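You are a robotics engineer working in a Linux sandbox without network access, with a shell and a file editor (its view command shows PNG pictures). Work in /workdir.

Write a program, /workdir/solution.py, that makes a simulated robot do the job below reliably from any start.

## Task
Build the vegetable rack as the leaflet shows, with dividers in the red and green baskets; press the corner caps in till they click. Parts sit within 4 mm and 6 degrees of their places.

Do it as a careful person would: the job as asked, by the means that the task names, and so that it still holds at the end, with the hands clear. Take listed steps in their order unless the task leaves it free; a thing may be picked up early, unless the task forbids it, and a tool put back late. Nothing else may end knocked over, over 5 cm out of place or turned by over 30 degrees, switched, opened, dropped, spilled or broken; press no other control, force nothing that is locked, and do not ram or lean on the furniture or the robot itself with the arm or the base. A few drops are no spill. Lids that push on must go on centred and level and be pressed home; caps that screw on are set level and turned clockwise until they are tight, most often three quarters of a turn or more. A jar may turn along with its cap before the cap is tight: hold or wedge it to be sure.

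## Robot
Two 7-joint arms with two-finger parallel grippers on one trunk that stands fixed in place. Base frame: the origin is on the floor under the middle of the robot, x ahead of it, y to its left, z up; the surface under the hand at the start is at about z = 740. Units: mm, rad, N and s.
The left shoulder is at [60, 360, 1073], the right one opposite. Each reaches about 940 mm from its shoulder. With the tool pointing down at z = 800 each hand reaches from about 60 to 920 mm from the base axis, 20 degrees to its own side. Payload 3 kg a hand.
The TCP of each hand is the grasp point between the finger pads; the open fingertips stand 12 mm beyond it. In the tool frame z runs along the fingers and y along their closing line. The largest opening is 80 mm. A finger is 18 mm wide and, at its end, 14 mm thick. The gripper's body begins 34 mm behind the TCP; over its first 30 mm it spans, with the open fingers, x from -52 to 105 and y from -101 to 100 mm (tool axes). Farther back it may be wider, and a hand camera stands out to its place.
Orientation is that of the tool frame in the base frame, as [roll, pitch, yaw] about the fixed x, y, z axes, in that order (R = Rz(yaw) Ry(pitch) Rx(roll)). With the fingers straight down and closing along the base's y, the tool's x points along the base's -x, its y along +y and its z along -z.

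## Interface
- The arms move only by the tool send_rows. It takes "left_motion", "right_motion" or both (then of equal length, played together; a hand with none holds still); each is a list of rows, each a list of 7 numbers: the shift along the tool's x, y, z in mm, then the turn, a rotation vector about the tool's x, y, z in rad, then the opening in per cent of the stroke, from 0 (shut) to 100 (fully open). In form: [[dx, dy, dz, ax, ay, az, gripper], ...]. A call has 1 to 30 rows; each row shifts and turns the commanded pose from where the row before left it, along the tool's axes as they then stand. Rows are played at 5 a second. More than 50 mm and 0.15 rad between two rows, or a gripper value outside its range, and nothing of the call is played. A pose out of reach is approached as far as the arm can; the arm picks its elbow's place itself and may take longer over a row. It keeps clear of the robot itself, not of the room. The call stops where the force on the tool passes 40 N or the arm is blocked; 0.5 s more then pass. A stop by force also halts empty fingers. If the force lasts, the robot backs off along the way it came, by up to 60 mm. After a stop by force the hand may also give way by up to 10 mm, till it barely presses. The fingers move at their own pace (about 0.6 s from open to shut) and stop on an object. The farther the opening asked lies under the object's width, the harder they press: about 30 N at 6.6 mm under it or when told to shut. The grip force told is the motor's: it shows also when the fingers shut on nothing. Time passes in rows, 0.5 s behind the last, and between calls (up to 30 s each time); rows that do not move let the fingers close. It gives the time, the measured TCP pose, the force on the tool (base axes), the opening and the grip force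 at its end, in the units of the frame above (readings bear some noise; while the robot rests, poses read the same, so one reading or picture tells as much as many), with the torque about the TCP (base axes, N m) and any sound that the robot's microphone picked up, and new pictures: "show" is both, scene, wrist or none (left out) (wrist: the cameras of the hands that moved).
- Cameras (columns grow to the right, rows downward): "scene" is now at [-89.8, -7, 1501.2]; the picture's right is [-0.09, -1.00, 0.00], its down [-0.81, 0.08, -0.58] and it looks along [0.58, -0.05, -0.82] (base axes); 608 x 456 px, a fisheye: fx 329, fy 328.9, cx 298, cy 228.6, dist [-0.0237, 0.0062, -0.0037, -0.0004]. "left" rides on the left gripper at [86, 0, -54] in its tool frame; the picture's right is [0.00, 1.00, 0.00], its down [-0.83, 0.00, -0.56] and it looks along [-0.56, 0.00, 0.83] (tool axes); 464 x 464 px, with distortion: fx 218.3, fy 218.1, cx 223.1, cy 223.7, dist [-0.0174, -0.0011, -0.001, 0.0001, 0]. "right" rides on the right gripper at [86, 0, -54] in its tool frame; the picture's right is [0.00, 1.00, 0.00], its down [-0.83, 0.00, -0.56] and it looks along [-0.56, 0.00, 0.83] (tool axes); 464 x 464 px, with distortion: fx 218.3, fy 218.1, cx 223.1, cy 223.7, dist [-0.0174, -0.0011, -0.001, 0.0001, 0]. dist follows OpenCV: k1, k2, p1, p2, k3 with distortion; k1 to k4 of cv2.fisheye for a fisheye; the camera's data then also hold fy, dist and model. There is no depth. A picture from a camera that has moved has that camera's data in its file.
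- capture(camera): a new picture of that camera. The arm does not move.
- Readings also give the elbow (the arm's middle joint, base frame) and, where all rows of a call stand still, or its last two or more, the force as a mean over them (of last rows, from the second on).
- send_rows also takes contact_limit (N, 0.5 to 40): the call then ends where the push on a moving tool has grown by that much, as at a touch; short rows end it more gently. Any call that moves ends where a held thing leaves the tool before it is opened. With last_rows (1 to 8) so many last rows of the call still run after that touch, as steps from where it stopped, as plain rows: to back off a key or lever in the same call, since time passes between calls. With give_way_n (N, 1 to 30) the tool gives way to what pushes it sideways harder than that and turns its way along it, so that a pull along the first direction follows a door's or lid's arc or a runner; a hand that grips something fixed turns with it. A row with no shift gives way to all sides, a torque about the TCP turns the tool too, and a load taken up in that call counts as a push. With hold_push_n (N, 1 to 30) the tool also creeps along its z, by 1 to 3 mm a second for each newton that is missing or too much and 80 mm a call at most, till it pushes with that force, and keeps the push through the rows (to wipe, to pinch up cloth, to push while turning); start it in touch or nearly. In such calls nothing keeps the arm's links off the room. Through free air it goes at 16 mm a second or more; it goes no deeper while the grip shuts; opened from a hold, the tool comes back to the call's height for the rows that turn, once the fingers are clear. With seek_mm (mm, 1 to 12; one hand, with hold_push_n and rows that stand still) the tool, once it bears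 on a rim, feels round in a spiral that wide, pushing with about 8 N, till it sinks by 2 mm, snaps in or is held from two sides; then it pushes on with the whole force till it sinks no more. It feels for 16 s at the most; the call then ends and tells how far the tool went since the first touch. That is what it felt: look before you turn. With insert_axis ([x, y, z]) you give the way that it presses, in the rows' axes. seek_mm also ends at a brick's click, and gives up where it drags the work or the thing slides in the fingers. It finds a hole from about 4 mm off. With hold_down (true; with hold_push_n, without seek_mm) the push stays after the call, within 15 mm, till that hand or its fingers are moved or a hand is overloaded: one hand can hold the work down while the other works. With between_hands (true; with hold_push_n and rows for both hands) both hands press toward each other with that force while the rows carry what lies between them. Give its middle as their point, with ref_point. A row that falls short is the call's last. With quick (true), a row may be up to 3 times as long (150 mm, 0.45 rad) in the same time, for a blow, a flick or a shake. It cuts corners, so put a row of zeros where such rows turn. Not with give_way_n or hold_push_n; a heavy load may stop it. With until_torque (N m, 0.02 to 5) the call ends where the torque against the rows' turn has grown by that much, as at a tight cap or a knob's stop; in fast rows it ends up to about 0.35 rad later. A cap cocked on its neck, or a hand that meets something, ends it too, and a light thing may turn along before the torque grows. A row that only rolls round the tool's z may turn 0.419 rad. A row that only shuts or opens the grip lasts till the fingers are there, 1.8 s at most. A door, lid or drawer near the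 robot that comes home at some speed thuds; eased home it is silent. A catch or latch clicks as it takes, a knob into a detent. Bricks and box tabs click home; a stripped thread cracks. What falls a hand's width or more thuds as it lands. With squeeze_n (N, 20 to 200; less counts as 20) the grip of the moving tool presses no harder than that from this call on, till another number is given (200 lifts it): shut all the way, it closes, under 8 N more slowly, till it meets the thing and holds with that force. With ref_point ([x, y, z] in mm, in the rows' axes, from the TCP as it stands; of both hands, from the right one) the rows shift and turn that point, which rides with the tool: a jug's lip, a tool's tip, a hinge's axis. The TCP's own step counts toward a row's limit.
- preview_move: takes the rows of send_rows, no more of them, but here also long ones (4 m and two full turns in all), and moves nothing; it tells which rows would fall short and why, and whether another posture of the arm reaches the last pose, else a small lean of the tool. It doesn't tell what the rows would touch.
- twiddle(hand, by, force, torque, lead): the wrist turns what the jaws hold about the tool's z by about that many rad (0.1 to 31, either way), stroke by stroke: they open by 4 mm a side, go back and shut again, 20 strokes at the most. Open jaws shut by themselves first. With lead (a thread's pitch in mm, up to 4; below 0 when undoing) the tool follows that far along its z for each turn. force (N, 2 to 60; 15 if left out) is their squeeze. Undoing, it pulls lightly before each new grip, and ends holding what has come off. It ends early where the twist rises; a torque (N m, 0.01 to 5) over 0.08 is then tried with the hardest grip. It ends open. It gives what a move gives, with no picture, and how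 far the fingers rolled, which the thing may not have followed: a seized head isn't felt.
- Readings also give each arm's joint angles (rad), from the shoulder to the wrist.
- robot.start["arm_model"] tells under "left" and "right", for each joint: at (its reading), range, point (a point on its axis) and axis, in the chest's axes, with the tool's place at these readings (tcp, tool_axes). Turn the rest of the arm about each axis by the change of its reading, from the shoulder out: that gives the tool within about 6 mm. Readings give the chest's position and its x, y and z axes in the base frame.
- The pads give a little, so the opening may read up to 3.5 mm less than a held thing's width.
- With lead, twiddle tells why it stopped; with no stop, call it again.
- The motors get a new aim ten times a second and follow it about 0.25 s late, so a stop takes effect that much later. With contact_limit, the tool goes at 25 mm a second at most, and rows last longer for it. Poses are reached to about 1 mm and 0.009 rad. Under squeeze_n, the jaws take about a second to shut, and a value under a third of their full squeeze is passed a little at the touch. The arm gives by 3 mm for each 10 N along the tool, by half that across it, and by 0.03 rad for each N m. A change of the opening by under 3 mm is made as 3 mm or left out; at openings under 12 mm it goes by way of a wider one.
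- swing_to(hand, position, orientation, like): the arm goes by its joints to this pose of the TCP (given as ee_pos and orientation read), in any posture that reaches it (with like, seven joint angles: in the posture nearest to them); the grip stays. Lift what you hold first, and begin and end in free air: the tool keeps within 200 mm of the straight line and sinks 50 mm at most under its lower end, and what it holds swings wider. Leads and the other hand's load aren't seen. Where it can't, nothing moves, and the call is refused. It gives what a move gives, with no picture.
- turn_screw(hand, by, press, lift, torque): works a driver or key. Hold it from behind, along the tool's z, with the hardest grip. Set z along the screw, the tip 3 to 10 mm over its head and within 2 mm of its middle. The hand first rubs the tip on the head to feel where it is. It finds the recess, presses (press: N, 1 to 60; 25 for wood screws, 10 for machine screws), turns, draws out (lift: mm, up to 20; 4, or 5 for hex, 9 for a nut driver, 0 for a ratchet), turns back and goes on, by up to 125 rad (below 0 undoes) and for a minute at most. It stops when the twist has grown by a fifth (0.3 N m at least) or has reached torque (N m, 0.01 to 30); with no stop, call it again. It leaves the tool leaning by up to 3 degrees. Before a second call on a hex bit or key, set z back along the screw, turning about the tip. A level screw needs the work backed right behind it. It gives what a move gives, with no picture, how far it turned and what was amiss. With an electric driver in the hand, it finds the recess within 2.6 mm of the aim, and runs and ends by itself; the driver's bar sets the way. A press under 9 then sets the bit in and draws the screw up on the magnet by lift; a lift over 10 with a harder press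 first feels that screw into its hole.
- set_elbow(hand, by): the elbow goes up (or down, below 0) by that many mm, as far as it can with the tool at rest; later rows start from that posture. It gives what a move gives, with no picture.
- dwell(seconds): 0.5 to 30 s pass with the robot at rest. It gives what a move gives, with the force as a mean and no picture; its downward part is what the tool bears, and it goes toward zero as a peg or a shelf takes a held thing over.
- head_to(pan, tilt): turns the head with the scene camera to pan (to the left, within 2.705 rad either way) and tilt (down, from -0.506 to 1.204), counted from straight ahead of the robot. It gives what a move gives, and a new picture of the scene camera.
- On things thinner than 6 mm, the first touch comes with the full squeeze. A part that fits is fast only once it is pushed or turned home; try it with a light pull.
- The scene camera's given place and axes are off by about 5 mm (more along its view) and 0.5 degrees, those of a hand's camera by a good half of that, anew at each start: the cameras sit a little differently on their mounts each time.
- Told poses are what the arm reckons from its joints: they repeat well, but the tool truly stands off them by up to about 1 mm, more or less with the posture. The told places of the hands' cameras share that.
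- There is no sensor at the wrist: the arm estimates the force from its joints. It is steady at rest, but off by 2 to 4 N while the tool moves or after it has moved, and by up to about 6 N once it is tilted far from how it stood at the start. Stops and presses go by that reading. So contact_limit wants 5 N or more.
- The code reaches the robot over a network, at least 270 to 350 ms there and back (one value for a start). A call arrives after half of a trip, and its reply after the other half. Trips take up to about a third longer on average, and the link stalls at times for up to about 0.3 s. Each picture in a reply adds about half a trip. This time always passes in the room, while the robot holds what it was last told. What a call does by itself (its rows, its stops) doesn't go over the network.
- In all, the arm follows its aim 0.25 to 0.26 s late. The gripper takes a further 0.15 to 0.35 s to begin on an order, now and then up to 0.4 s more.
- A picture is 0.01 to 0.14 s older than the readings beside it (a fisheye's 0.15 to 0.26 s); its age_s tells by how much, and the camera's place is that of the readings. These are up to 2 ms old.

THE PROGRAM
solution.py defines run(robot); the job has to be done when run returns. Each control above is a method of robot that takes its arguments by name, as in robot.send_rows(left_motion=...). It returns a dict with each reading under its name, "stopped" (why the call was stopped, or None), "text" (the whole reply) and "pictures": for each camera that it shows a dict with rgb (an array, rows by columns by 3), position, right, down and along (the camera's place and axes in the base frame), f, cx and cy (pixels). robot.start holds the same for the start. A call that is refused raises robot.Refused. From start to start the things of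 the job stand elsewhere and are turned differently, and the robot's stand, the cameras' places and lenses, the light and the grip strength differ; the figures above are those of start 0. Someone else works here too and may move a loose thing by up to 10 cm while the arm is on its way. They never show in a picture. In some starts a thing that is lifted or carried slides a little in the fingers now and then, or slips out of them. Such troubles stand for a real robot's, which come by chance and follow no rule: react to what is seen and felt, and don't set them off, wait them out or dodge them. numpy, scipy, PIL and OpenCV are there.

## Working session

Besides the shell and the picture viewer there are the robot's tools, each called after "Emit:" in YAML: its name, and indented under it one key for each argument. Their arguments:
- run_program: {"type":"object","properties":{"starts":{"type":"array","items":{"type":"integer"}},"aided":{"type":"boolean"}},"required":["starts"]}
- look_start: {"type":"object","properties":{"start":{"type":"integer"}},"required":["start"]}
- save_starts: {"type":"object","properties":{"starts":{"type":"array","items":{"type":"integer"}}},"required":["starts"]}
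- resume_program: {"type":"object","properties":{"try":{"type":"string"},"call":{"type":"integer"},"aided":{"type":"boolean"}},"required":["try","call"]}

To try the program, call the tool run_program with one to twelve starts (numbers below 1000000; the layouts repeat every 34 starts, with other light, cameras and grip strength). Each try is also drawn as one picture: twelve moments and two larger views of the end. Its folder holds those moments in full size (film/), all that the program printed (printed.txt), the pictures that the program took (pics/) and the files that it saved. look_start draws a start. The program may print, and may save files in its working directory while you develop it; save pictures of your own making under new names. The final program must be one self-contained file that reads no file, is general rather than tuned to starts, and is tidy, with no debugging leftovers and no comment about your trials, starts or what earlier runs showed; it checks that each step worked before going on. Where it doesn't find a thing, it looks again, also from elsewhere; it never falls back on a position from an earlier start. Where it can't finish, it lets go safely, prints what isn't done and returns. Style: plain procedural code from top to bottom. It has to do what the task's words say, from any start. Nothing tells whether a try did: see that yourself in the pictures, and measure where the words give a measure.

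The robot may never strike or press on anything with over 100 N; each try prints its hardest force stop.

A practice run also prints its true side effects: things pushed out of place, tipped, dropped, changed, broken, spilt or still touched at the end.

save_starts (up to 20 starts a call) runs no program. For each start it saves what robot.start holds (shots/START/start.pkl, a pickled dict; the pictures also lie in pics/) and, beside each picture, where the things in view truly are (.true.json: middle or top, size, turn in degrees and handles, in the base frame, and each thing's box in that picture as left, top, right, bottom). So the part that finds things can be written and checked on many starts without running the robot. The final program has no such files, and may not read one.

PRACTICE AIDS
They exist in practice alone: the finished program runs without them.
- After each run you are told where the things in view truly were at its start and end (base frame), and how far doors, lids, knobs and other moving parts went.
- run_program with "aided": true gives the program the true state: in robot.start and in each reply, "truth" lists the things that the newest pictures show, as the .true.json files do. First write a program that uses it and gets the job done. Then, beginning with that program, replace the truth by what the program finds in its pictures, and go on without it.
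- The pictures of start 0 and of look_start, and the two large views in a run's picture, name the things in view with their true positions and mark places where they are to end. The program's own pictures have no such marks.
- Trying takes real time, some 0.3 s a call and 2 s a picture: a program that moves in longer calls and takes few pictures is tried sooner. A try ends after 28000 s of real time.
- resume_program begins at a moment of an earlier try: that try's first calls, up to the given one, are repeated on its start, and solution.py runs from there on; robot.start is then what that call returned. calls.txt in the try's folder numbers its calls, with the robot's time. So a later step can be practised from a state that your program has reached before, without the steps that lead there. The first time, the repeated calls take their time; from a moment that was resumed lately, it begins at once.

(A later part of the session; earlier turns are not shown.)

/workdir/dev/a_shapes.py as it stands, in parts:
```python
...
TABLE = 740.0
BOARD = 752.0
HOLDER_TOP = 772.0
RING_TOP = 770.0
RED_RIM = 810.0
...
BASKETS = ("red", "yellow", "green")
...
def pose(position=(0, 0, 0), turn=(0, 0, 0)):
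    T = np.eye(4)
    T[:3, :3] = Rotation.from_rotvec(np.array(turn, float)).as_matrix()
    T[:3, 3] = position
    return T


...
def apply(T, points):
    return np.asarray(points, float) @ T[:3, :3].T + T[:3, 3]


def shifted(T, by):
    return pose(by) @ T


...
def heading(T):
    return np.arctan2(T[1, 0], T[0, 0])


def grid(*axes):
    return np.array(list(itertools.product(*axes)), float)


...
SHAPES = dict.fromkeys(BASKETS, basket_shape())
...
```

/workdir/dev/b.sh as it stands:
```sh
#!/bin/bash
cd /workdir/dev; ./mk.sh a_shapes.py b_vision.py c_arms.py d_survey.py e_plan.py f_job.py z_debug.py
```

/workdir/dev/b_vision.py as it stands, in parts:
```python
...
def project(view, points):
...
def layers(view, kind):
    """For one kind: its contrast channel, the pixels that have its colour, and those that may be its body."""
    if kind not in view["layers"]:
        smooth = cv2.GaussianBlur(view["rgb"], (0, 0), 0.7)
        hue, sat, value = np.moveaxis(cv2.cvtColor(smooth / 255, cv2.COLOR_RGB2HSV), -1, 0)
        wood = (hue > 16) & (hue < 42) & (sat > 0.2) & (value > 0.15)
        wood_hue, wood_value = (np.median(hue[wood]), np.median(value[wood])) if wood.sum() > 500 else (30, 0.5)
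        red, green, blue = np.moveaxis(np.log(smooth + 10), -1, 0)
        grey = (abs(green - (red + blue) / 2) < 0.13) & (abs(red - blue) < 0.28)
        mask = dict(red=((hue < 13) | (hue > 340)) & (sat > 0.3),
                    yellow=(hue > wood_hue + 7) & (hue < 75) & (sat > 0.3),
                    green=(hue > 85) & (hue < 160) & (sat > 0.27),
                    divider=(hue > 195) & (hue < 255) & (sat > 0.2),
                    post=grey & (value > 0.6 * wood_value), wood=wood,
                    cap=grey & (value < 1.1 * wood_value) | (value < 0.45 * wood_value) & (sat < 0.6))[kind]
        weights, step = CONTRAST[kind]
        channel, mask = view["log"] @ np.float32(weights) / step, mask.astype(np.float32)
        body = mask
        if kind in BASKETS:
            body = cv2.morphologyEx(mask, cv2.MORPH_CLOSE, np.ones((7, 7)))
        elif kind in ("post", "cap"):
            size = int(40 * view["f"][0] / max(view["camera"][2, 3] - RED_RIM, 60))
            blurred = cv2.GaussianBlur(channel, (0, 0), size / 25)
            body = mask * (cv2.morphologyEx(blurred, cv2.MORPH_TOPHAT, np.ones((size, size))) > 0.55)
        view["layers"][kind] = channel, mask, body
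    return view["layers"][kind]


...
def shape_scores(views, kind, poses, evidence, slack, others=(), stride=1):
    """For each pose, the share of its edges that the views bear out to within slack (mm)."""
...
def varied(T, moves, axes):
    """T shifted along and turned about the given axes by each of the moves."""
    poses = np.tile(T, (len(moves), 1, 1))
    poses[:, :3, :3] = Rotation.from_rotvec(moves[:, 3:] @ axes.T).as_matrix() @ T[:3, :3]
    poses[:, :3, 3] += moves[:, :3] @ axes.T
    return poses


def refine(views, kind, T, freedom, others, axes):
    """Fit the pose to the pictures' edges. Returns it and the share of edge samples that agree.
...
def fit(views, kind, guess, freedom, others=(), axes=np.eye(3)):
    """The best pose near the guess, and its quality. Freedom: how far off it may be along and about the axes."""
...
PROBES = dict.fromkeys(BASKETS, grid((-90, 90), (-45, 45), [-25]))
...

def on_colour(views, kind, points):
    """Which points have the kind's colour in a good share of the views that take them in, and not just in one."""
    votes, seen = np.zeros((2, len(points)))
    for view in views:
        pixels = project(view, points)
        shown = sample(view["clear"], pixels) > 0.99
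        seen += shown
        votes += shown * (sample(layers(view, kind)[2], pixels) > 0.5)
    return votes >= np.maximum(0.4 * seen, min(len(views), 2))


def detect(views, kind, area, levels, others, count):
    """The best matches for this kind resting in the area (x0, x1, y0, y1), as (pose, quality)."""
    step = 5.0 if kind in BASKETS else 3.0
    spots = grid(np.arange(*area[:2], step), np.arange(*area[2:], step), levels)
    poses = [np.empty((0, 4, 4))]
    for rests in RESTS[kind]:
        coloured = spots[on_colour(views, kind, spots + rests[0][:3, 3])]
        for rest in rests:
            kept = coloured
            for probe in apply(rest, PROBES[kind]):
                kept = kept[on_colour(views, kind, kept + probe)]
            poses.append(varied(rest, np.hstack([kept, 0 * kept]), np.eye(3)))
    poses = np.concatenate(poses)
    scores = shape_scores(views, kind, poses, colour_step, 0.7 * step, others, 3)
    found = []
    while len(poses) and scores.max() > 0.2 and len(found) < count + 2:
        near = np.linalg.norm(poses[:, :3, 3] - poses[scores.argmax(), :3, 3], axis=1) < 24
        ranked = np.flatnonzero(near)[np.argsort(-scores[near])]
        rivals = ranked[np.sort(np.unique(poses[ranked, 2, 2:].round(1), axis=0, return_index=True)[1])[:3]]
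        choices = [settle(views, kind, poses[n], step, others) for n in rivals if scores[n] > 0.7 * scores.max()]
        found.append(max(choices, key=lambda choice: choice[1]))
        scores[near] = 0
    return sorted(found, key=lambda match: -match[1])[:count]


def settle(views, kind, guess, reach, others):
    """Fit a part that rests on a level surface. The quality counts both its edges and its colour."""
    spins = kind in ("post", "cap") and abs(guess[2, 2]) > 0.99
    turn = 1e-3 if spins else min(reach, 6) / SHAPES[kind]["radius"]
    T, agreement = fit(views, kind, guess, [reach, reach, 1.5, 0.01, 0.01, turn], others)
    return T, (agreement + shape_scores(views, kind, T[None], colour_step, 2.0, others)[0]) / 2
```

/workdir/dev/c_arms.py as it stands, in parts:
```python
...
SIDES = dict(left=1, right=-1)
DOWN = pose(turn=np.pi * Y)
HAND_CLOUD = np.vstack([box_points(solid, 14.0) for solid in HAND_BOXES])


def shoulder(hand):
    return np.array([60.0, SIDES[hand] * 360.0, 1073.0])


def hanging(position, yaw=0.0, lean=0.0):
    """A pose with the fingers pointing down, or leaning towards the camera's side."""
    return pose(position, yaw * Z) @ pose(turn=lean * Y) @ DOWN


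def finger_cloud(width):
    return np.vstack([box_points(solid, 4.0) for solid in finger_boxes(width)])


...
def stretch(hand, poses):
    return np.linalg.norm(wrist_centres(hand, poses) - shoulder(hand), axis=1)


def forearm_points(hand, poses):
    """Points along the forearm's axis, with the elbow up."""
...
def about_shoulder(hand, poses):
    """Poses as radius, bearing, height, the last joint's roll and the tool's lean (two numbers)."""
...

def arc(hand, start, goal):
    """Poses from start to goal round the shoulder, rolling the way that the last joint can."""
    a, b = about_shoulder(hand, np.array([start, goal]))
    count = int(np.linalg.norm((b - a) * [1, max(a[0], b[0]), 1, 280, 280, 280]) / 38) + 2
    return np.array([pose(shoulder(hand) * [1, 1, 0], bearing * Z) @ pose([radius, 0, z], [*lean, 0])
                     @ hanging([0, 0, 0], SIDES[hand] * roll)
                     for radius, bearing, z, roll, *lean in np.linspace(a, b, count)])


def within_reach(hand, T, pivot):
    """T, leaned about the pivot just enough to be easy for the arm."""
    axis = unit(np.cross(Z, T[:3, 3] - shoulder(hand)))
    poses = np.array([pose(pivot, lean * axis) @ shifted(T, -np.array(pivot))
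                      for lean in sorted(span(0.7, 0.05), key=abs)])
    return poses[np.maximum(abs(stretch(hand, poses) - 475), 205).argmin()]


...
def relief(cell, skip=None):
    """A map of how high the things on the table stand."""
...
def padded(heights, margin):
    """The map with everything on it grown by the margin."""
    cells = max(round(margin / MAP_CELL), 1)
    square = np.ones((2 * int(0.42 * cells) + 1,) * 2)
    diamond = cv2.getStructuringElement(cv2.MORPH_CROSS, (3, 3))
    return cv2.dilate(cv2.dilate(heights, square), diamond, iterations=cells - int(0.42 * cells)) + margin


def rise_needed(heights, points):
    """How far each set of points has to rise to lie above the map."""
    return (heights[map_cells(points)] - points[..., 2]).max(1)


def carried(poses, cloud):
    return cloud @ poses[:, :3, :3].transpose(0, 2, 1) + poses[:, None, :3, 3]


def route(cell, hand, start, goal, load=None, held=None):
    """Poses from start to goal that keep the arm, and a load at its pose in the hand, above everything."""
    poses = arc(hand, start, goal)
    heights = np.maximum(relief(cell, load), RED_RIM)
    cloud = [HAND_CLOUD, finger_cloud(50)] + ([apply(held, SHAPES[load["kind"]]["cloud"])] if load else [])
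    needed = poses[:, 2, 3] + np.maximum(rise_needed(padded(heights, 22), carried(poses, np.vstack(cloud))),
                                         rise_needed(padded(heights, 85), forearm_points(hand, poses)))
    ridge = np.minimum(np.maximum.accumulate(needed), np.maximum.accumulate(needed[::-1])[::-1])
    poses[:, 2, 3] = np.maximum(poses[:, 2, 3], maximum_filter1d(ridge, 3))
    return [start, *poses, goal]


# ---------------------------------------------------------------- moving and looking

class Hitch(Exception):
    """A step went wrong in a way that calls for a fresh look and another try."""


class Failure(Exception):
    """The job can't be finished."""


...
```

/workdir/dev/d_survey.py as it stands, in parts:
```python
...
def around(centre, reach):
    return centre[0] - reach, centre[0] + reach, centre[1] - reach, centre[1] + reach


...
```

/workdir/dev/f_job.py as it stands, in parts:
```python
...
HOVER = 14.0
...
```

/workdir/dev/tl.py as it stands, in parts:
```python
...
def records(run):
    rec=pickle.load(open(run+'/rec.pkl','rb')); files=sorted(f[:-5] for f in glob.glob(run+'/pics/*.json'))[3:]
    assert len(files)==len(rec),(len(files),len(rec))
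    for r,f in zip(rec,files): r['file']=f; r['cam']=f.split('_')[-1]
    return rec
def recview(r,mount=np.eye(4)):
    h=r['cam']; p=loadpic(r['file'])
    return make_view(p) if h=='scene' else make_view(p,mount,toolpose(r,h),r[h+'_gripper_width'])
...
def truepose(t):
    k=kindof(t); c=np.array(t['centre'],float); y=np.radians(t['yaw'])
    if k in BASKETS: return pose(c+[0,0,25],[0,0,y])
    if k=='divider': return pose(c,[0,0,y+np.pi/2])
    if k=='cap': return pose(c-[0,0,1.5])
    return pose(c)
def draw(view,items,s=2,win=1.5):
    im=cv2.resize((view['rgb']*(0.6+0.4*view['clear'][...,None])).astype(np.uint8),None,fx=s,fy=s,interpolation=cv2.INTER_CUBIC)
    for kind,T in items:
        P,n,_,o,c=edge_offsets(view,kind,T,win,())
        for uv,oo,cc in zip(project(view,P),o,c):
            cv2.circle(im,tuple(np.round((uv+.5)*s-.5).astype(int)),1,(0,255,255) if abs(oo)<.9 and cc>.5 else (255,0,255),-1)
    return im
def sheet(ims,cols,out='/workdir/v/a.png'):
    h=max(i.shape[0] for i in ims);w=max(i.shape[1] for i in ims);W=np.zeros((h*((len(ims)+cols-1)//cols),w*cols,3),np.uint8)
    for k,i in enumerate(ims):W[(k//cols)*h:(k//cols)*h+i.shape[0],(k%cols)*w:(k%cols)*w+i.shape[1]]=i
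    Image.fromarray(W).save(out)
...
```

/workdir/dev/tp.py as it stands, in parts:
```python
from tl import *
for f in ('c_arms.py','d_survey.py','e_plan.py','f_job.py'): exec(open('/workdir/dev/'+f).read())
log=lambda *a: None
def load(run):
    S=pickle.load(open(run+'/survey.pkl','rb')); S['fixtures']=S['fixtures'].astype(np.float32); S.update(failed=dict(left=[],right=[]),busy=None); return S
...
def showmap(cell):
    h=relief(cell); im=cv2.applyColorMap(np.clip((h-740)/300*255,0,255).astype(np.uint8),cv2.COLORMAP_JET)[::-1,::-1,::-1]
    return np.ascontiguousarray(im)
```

View /workdir/start0/pics/000_scene.png

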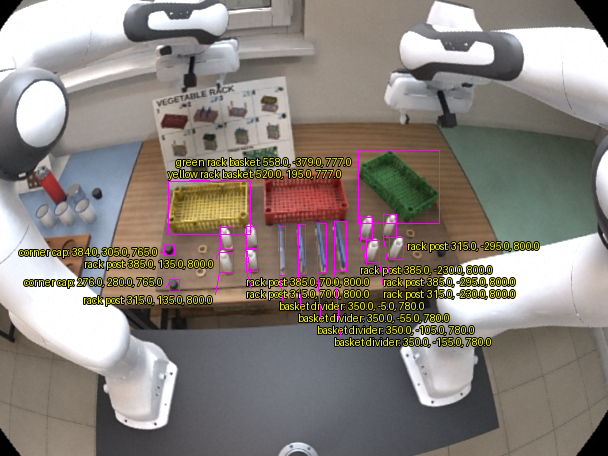

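```bash
cd /workdir/dev && cat > t20.py <<'E'
from tp import *
import re,collections
cell=load('/workdir/runs/012_start37')
print([(p['kind'],p['pose'][:3,3].round(0),round(heading(p['pose']),2)) for p in cell['parts'][:3]])
sheet([showmap(cell)],1)
Q=collections.defaultdict(list)
for run in sorted(glob.glob('/workdir/runs/01[02]_*')):
    for l in open(run+'/log.txt'):
        if l.startswith('PLAN'): break
        if l.startswith('FIND'): w=l.split(); Q[w[1]].append(float(w[2]))
for k,v in Q.items(): print(k,np.array(sorted(v))[:40] if k in BASKETS else np.histogram(v,np.arange(.2,1.01,.05))[0])
E
python3 t20.py; grep -A3 "DOWN cap" ../runs/012_start36/log.txt | cut -c1-150 | head -12; sed -n 268,278p ../runs/012_start37/log.txt | cut -c1-260
```

```text
[('red', array([818.,  20., 810.]), np.float64(1.58)), ('yellow', array([854., 355., 801.]), np.float64(1.67)), ('green', array([ 874., -263.,  801.]), np.float64(2.38))]
yellow [0.43 0.44 0.46 0.47 0.47 0.48 0.48 0.5  0.51 0.53 0.53 0.53 0.54 0.55 0.56 0.56 0.57 0.64 0.65 0.69 0.72 0.73 0.73 0.75 0.75 0.75 0.78 0.79 0.79 0.84 0.84 0.86]
green [0.39 0.41 0.42 0.42 0.44 0.45 0.47 0.48 0.48 0.48 0.5  0.5  0.5  0.51 0.51 0.51 0.53 0.53 0.55 0.55 0.55 0.7  0.7  0.72 0.72 0.73 0.73 0.74 0.74 0.75 0.76 0.76 0.76
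 0.77 0.77 0.79]
divider [ 0  0  0  0  5 10  1  0  0  0  0  1  4  6 28 25]
post [ 0  2  5  7  2  0  0  0  0  1  4 18 79 26  0  0]
cap [ 0  0  0  3  3  1  2  1  3  4  9 22 21  1  0  0]
DOWN cap (0, 0) True -2.2
84 r 1  t 218.8 [363.5, 185.3, 783.1] [3.141, 0.174, 2.356] F [0.3, -0.6, 0.2] w 36.6 q [ 1.28  0.7  -0.2   1.86 -0.06  0.65  1.96]
85 r 1  t 219.9 [364.0, 185.3, 822.7] [3.141, 0.174, 2.356] F [-0.5, -2.2, -1.4] w 36.6 q [ 1.33  0.62 -0.25  1.88 -0.03  0.71  1.93]
86 capture right taken
--
DOWN cap (0, 0) True 0.3
255 r 4 18 t 552.4 [629.3, -132.5, 1043.1] [3.14, 0.014, -2.358] F [-0.4, -2.8, 16.3] w 23.2 q [ 0.92  0.25 -0.58  1.86  0.17  1.06 -0.51] heard: snap
PUSH -1.1 1
256 r 1  t 554.2 [629.3, -132.5, 1043.2] [3.141, 0.01, -2.358] F [-0.8, -2.1, 1.3] w 37.4 q [ 0.92  0.25 -0.58  1.86  0.16  1.06 -0.51]
--
DOWN cap (0, 0) True -0.1
271 l 3 18 t 582.7 [628.8, 74.2, 1043.5] [3.14, 0.026, 2.349] F [-2.8, 3.3, 12.1] w 23.4 q [ 0.31  0.28  0.17  1.78 -0.05  1.06 -0.3 ]
192 capture right taken
HOME post 0.7 [ 0.32 -0.54 -0.18] [0. 0. 0.] | err [-0.9  -0.08 -0.2 ] tilt 0/0
PLAN green right 7.7 [ 874.11 -262.87  800.79] [ 818.66   18.81 1029.99] [-2.31  0.11  0.1  -1.08  0.13 -0.07]
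195 r 20  t 525.3 [828.4, -311.1, 879.8] [-3.138, 0.153, -0.759] F [0.9, -0.5, -1.5] w 32.0 q [-0.23  1.13  0.56  0.87 -0.4   1.34 -2.21]
196 capture right taken
PRE green 0.87 [-0.38 -0.3   0.73] | err [-0.28  0.9  -0.48] tilt 0/0
197 r 2  t 528.9 [827.4, -310.0, 820.0] [-3.14, 0.152, -0.763] F [1.0, -1.8, -0.8] w 32.0 q [-0.22  1.22  0.53  0.87 -0.41  1.26 -2.21]
198 r 7 9 t 531.3 [828.7, -312.4, 789.0] [-3.14, 0.153, -0.765] F [1.2, -1.5, -1.3] w 32.0 q [-0.2   1.28  0.52  0.82 -0.41  1.23 -2.22]
199 r 1  t 533.4 [828.5, -312.2, 789.2] [3.14, 0.147, -0.764] F [1.1, -0.2, -0.2] w 2.7 q [-0.2   1.27  0.52  0.83 -0.42  1.23 -2.21]
200 r 22  t 536.0 [827.2, -295.7, 1015.0] [3.134, 0.145, -0.811] F [1.3, -0.5, -3.5] w 2.7 q [-0.08  1.14  0.51  0.44 -0.35  1.7  -2.19] right hand out of reach, approached as far as the arm can: row 6 (row 6: the arm is stretched; short by 7.0 mm and 0.0 rad)
HITCH the right arm stopped: out of reach
```

View /workdir/v/a.png

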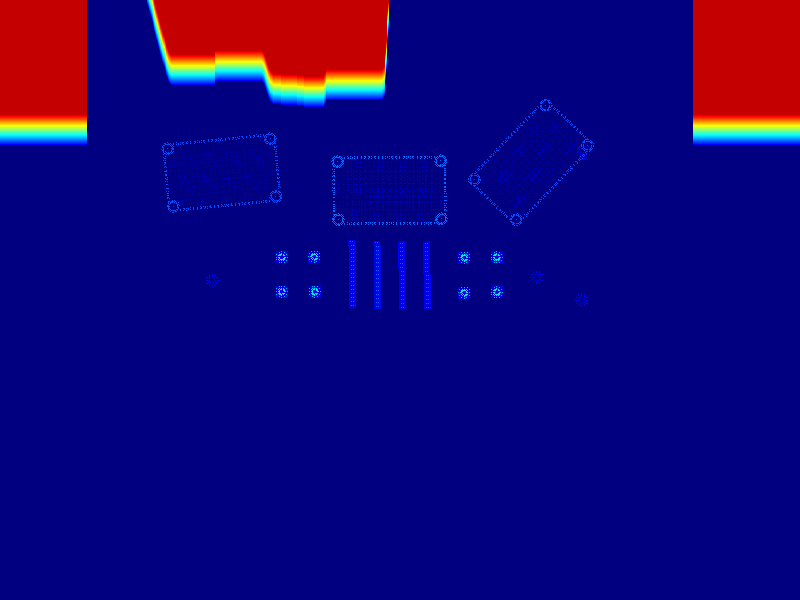

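```bash
cd /workdir/dev && mkdir -p old1 && cp [a-f]_*.py old1/ && python3 - <<'E'
import re
def sub(f,a,b,n=1):
    s=open(f).read(); assert s.count(a)>=1,(f,a); open(f,'w').write(s.replace(a,b) if n==0 else s.replace(a,b,n))
sub('a_shapes.py','RING_TOP = 770.0','RING_TOP = 767.5')
f='b_vision.py'
sub(f,'view["layers"][kind] = channel, mask, body','view["layers"] = {kind: (channel, mask, body)}')
sub(f,'1500','400',0)
s=open(f).read()
s=s[:s.index('def settle(')]+'''def rated(views, kind, T, agreement, others):
    """The pose with a quality that counts both its edges and its colour."""
    return T, (agreement + shape_scores(views, kind, T[None], colour_step, 2.0, others)[0]) / 2


def settle(views, kind, guess, reach, others):
    """Fit a part that may have shifted and turned on a level surface."""
    spins = kind in ("post", "cap") and abs(guess[2, 2]) > 0.99
    turn = 1e-3 if spins else min(reach, 6) / SHAPES[kind]["radius"]
    return rated(views, kind, *fit(views, kind, guess, [reach, reach, 1.5, 0.01, 0.01, turn], others), others)


def polish(views, kind, T, others):
    """Fit all six freedoms from a rough guess, in ever finer steps."""
    lever = np.repeat([1, SHAPES[kind]["radius"] / 1.5], 3)
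    chance = np.random.default_rng(0)
    for slack in (5, 4, 4, 3, 3, 2, 2):
        moves = chance.normal(size=(250, 6)) * np.linspace(0, slack, 250)[:, None]
        poses = varied(T, moves / lever, np.eye(3))
        T = poses[shape_scores(views, kind, poses, colour_step, slack, others, 3).argmax()]
    for _ in range(2):
        T, agreement = refine(views, kind, T, 2 / lever, others, np.eye(3))
    return rated(views, kind, T, agreement, others)


def blanked(view, parts):
    """The view with these parts blanked out."""
    clear = view["clear"].copy()
    for part in parts:
        pixels = project(view, apply(part["pose"], SHAPES[part["kind"]]["cloud"]))
        outline = cv2.convexHull(np.round(pixels).astype(np.int32))
        cv2.fillConvexPoly(clear, outline, 0)
        cv2.polylines(clear, [outline], True, 0, 4)
    return dict(view, clear=clear)


def detect_tumbled(views, kind, area, top, others):
    """The best matches for this kind lying any way up in the area, no higher than top."""
    spots = grid(np.arange(*area[:2], 5.0), np.arange(*area[2:], 5.0), np.arange(TABLE, top, 5.0))
    spots = spots[on_colour(views, kind, spots)]
    if not len(spots):
        return []
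    chance, count = np.random.default_rng(0), 300000
    spots, turns = chance.choice(spots, count), Rotation.from_quat(chance.normal(size=(count, 4)))
    kept = np.arange(count)
    for probe in PROBES[kind]:
        kept = kept[on_colour(views, kind, spots[kept] + turns.apply(probe)[kept])]
    poses = varied(np.eye(4), np.hstack([spots, turns.as_rotvec()])[kept[:15000]], np.eye(3))
    scores = shape_scores(views, kind, poses, colour_step, 5.0, others, 3)
    return [polish(views, kind, T, others) for T in poses[np.argsort(-scores)[:8]]]
'''
s=s.replace('''        found.append(max(choices, key=lambda choice: choice[1]))
''','''        if kind in BASKETS:
            T, quality = polish(views, kind, poses[rivals[0]], others)
            choices.append((T, quality - 0.05))
        found.append(max(choices, key=quality_of))
''').replace('return sorted(found, key=lambda match: -match[1])[:count]','return sorted(found, key=quality_of, reverse=True)[:count]')
s=s.replace('def on_colour(','def quality_of(match):\n    return match[1]\n\n\ndef on_colour(')
open(f,'w').write(s)

f='c_arms.py'
s=open(f).read()
a=s.index('def arc('); b=s.index('def within_reach')
s=s[:a]+'''def arc(hand, start, goal, widest):
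    """Poses from start to goal round the shoulder, within a radius, rolling the way that the last joint can."""
    a, b = about_shoulder(hand, np.array([start, goal]))
    corners = [a, np.append(min(a[0], widest), a[1:]), np.append(min(b[0], widest), b[1:]), b]
    stations = [a]
    for a, b in zip(corners, corners[1:]):
        length = np.linalg.norm((b - a) * [1, max(a[0], b[0]), 1, 280, 280, 280])
        stations += list(np.linspace(a, b, int(np.ceil(length / 38)) + 1)[1:])
    return np.array([pose(shoulder(hand) * [1, 1, 0], bearing * Z) @ pose([radius, 0, z], [*lean, 0])
                     @ hanging([0, 0, 0], SIDES[hand] * roll) for radius, bearing, z, roll, *lean in stations])


'''+s[b:]
a=s.index('def route('); b=s.index('# ---------------------------------------------------------------- moving and looking')
s=s[:a]+'''def route(cell, hand, start, goal, load=None, held=None):
    """Poses from start to goal that keep the arm, and a load at its pose in the hand, above everything."""
    heights = np.maximum(relief(cell, load), RED_RIM)
    near, far = padded(heights, 22), padded(heights, 85)
    cloud = [HAND_CLOUD, finger_cloud(50)]
    if load:
        cloud.append(apply(shifted(held, (HOVER - 22) * Z), SHAPES[load["kind"]]["cloud"]))
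    ways = []
    for widest in (2000, 760, 720, 680, 640, 600):
        poses = arc(hand, start, goal, widest)
        needed = poses[:, 2, 3] + np.maximum(rise_needed(near, carried(poses, np.vstack(cloud))),
                                             rise_needed(far, forearm_points(hand, poses)))
        ridge = np.minimum(np.maximum.accumulate(needed), np.maximum.accumulate(needed[::-1])[::-1])
        poses[:, 2, 3] = np.maximum(poses[:, 2, 3], maximum_filter1d(ridge, 3))
        ways.append((stretch(hand, poses).max(), poses))
        if ways[-1][0] < EASY_STRETCH:
            break
    return [start, *min(ways, key=lambda way: round(way[0] / 3))[1], goal]


'''+s[b:]
s=s.replace('DOWN = pose(turn=np.pi * Y)\n','DOWN = pose(turn=np.pi * Y)\nEASY_STRETCH = 700.0\nHOVER = 28.0\n')
open(f,'w').write(s)
E
cat > t21.py <<'E'
from tp import *
T=pose([827.2, -295.7, 1015.0]); T[:3,:3]=Rotation.from_euler('xyz',[3.134, 0.145, -0.811]).as_matrix(); print(stretch('right',T[None]))
for run,skip in (('012_start48',1),('012_start52',1),('012_start54',None)):
    run='/workdir/runs/'+run; R=records(run); cell=load(run)
    L=open(run+'/log.txt').read().split('\n'); i=[k for k,l in enumerate(L) if l.startswith('HITCH')][0]; n=int(L[i-1].split()[0])
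    rs=[r for r in R if r['n']>n][:3]; V=[recview(r,cell['mounts'][r['cam']]) for r in rs]
    print(run,n,[(t['centre'],t['yaw'],t['tilt']) for r in rs[1:2] for t in r['truth'] if 'divider' in t['name']])
    print([l[:110] for l in L if l.startswith('PLAN divider')])
E
python3 t21.py
```

```text
[719.57]
/workdir/runs/012_start48 37 [([400.0, 95.0, 780.0], -90.0, 0), ([384.0, 46.0, 774.0], -87.0, 90), ([400.0, -5.0, 780.0], -90.0, 0), ([400.0, -55.0, 780.0], -90.0, 0)]
['PLAN divider left 2.6 [400.57  44.71 779.64] [570.39  54.82 792.  ] [ 0.74 -0.    0.    0.54  0.    0.  ]']
/workdir/runs/012_start52 50 [([350.0, 45.0, 780.0], -90.0, 0), ([512.0, 7.0, 815.0], -91.0, 25), ([521.0, -67.0, 792.0], -90.0, 0), ([350.0, -105.0, 780.0], -90.0, 0)]
['PLAN divider right 2.7 [350.5  -55.82 779.84] [521.08 -67.52 792.  ] [ 0.81  0.   -0.    0.56 -0.    0.  ]', 'PLAN divider right 2.4 [350.97  -6.14 779.69] [520.69   5.62 792.  ] [ 0.88  0.    0.    0.67 -0.   -0.  ]', 'PLAN divider right 4.5 [528.7   34.9  784.18] [520.69   5.62 792.  ] [-2.    0.    0.    0.69 -0.   -0.  ]', 'PLAN divider right 4.6 [527.85  33.02 784.29] [520.69   5.62 792.  ] [-1.96 -0.07 -0.03  0.69  0.05  0.06]']
/workdir/runs/012_start54 222 [([400.0, 95.0, 780.0], -90.0, 0), ([569.0, 55.0, 792.0], -90.0, 0), ([569.0, -17.0, 792.0], -90.0, 0), ([413.0, -41.0, 774.0], 94.0, 90)]
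['PLAN divider left 2.6 [399.58  44.19 780.  ] [569.56  56.34 792.  ] [ 0.75 -0.    0.    0.54 -0.   -0.  ]', 'PLAN divider left 2.2 [398.93  -6.07 780.  ] [569.96 -17.   792.  ] [ 0.83 -0.   -0.    0.64  0.   -0.  ]', 'PLAN divider right 1.0 [399.15 -55.78 780.  ] [ 569.48  -17.24 1012.  ] [ 0.72  0.   -0.    0.59 -0.   -0.  ]', 'PLAN divider right 1.4 [400.09  94.12 780.18] [ 569.48  -17.24 1012.  ] [ 0.93  0.    0.    0.59 -0.   -0.  ]', 'PLAN divider left inf [414.09 -37.39 766.61] [ 568.89   55.4  1012.  ] [ 0.63  1.27  0.92  0.57  0.24 -0.38]']
```

```bash
cd /workdir/dev && cat > t21.py <<'E'
from tp import *
ims=[]
for run in ('012_start48','012_start52','012_start54'):
    run='/workdir/runs/'+run; R=records(run); cell=load(run)
    L=open(run+'/log.txt').read().split('\n'); i=[k for k,l in enumerate(L) if l.startswith('HITCH')][0]; n=int(L[i-1].split()[0])
    rs=[r for r in R if r['n']>n][:3]; V=[recview(r,cell['mounts'][r['cam']]) for r in rs]
    D=[t for t in rs[1]['truth'] if 'divider' in t['name']]
    known=[dict(kind='divider',pose=truepose(t)) for t in D if t['tilt']==0]; lost=[t for t in D if t['tilt']][0]
    others=[p for p in cell['parts'] if p['kind']!='divider']+known
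    if '54' in run: others=known+cell['parts'][:1]
    W=[blanked(v,known) for v in V]
    t=time.time(); M=detect_tumbled(W,'divider',around(lost['centre'],165),900,others); print(lost['centre'],lost['tilt'],round(time.time()-t,1))
    for T,q in M: print('  ',round(q,2),T[:3,3],T[2,:3])
    print('  rest',[(round(q,2),T[:3,3]) for T,q in detect(W,'divider',around(lost['centre'],165),[BOARD,764,772],others,2)])
    T=max(M,key=quality_of)[0]; ims+=[draw(v,[('divider',T)],1) for v in W]
sheet(ims,3)
E
python3 t21.py
```

```text
[384.0, 46.0, 774.0] 90 1.9
   0.93 [384.    46.23 773.45] [ 0.   -1.    0.05]
   0.86 [383.86  45.8  773.4 ] [ 0.05 -0.99 -0.12]
   0.95 [384.19  46.36 773.  ] [ 0.   -1.    0.07]
   0.93 [384.04  46.29 773.29] [-0.   -1.    0.06]
   0.93 [383.75  45.69 774.51] [ 0. -1.  0.]
   0.64 [383.57  44.82 769.15] [ 0.05 -0.95 -0.31]
   0.92 [383.95  46.23 773.31] [ 0.01 -1.   -0.08]
   0.86 [384.49  45.43 772.99] [-0.11  0.98 -0.18]
  rest [(np.float64(0.92), array([383.72,  45.65, 774.27])), (np.float64(0.31), array([377.58,  22.2 , 773.97]))]
[512.0, 7.0, 815.0] 25 3.3
   0.38 [517.14 -35.18 741.45] [0.48 0.7  0.53]
   0.6 [522.03 -30.98 740.18] [ 0.43 -0.68 -0.59]
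   0.82 [512.31   6.78 815.16] [0.41 0.01 0.91]
   0.69 [559.5  -34.86 738.43] [-0.62 -0.17  0.77]
   0.59 [553.78 -42.5  747.05] [ 0.28 -0.03  0.96]
   0.55 [557.06 -39.43 739.89] [-0.6  -0.09  0.79]
   0.5 [540.54 -30.01 772.64] [ 0.66 -0.75 -0.01]
   0.51 [517.96 -25.38 760.26] [0.27 0.88 0.38]
  rest [(np.float64(0.35), array([529.33, -17.19, 779.91]))]
[413.0, -41.0, 774.0] 90 2.1
   0.93 [412.64 -40.27 773.61] [-0. -1.  0.]
   0.93 [412.55 -40.21 773.75] [ 0.   -1.   -0.01]
   0.93 [412.55 -40.21 773.78] [-0.    1.   -0.01]
   0.92 [412.55 -40.2  773.76] [ 0.   -1.   -0.01]
   0.93 [412.55 -40.21 773.75] [-0.    1.   -0.01]
   0.93 [412.69 -40.32 773.53] [-0.    1.    0.01]
   0.71 [413.08 -39.93 772.69] [ 0.04 -0.98 -0.21]
   0.53 [440.35 -31.39 762.28] [0.26 0.96 0.1 ]
  rest [(np.float64(0.92), array([412.56, -40.29, 773.92])), (np.float64(0.44), array([417.19, -28.97, 753.85]))]
```

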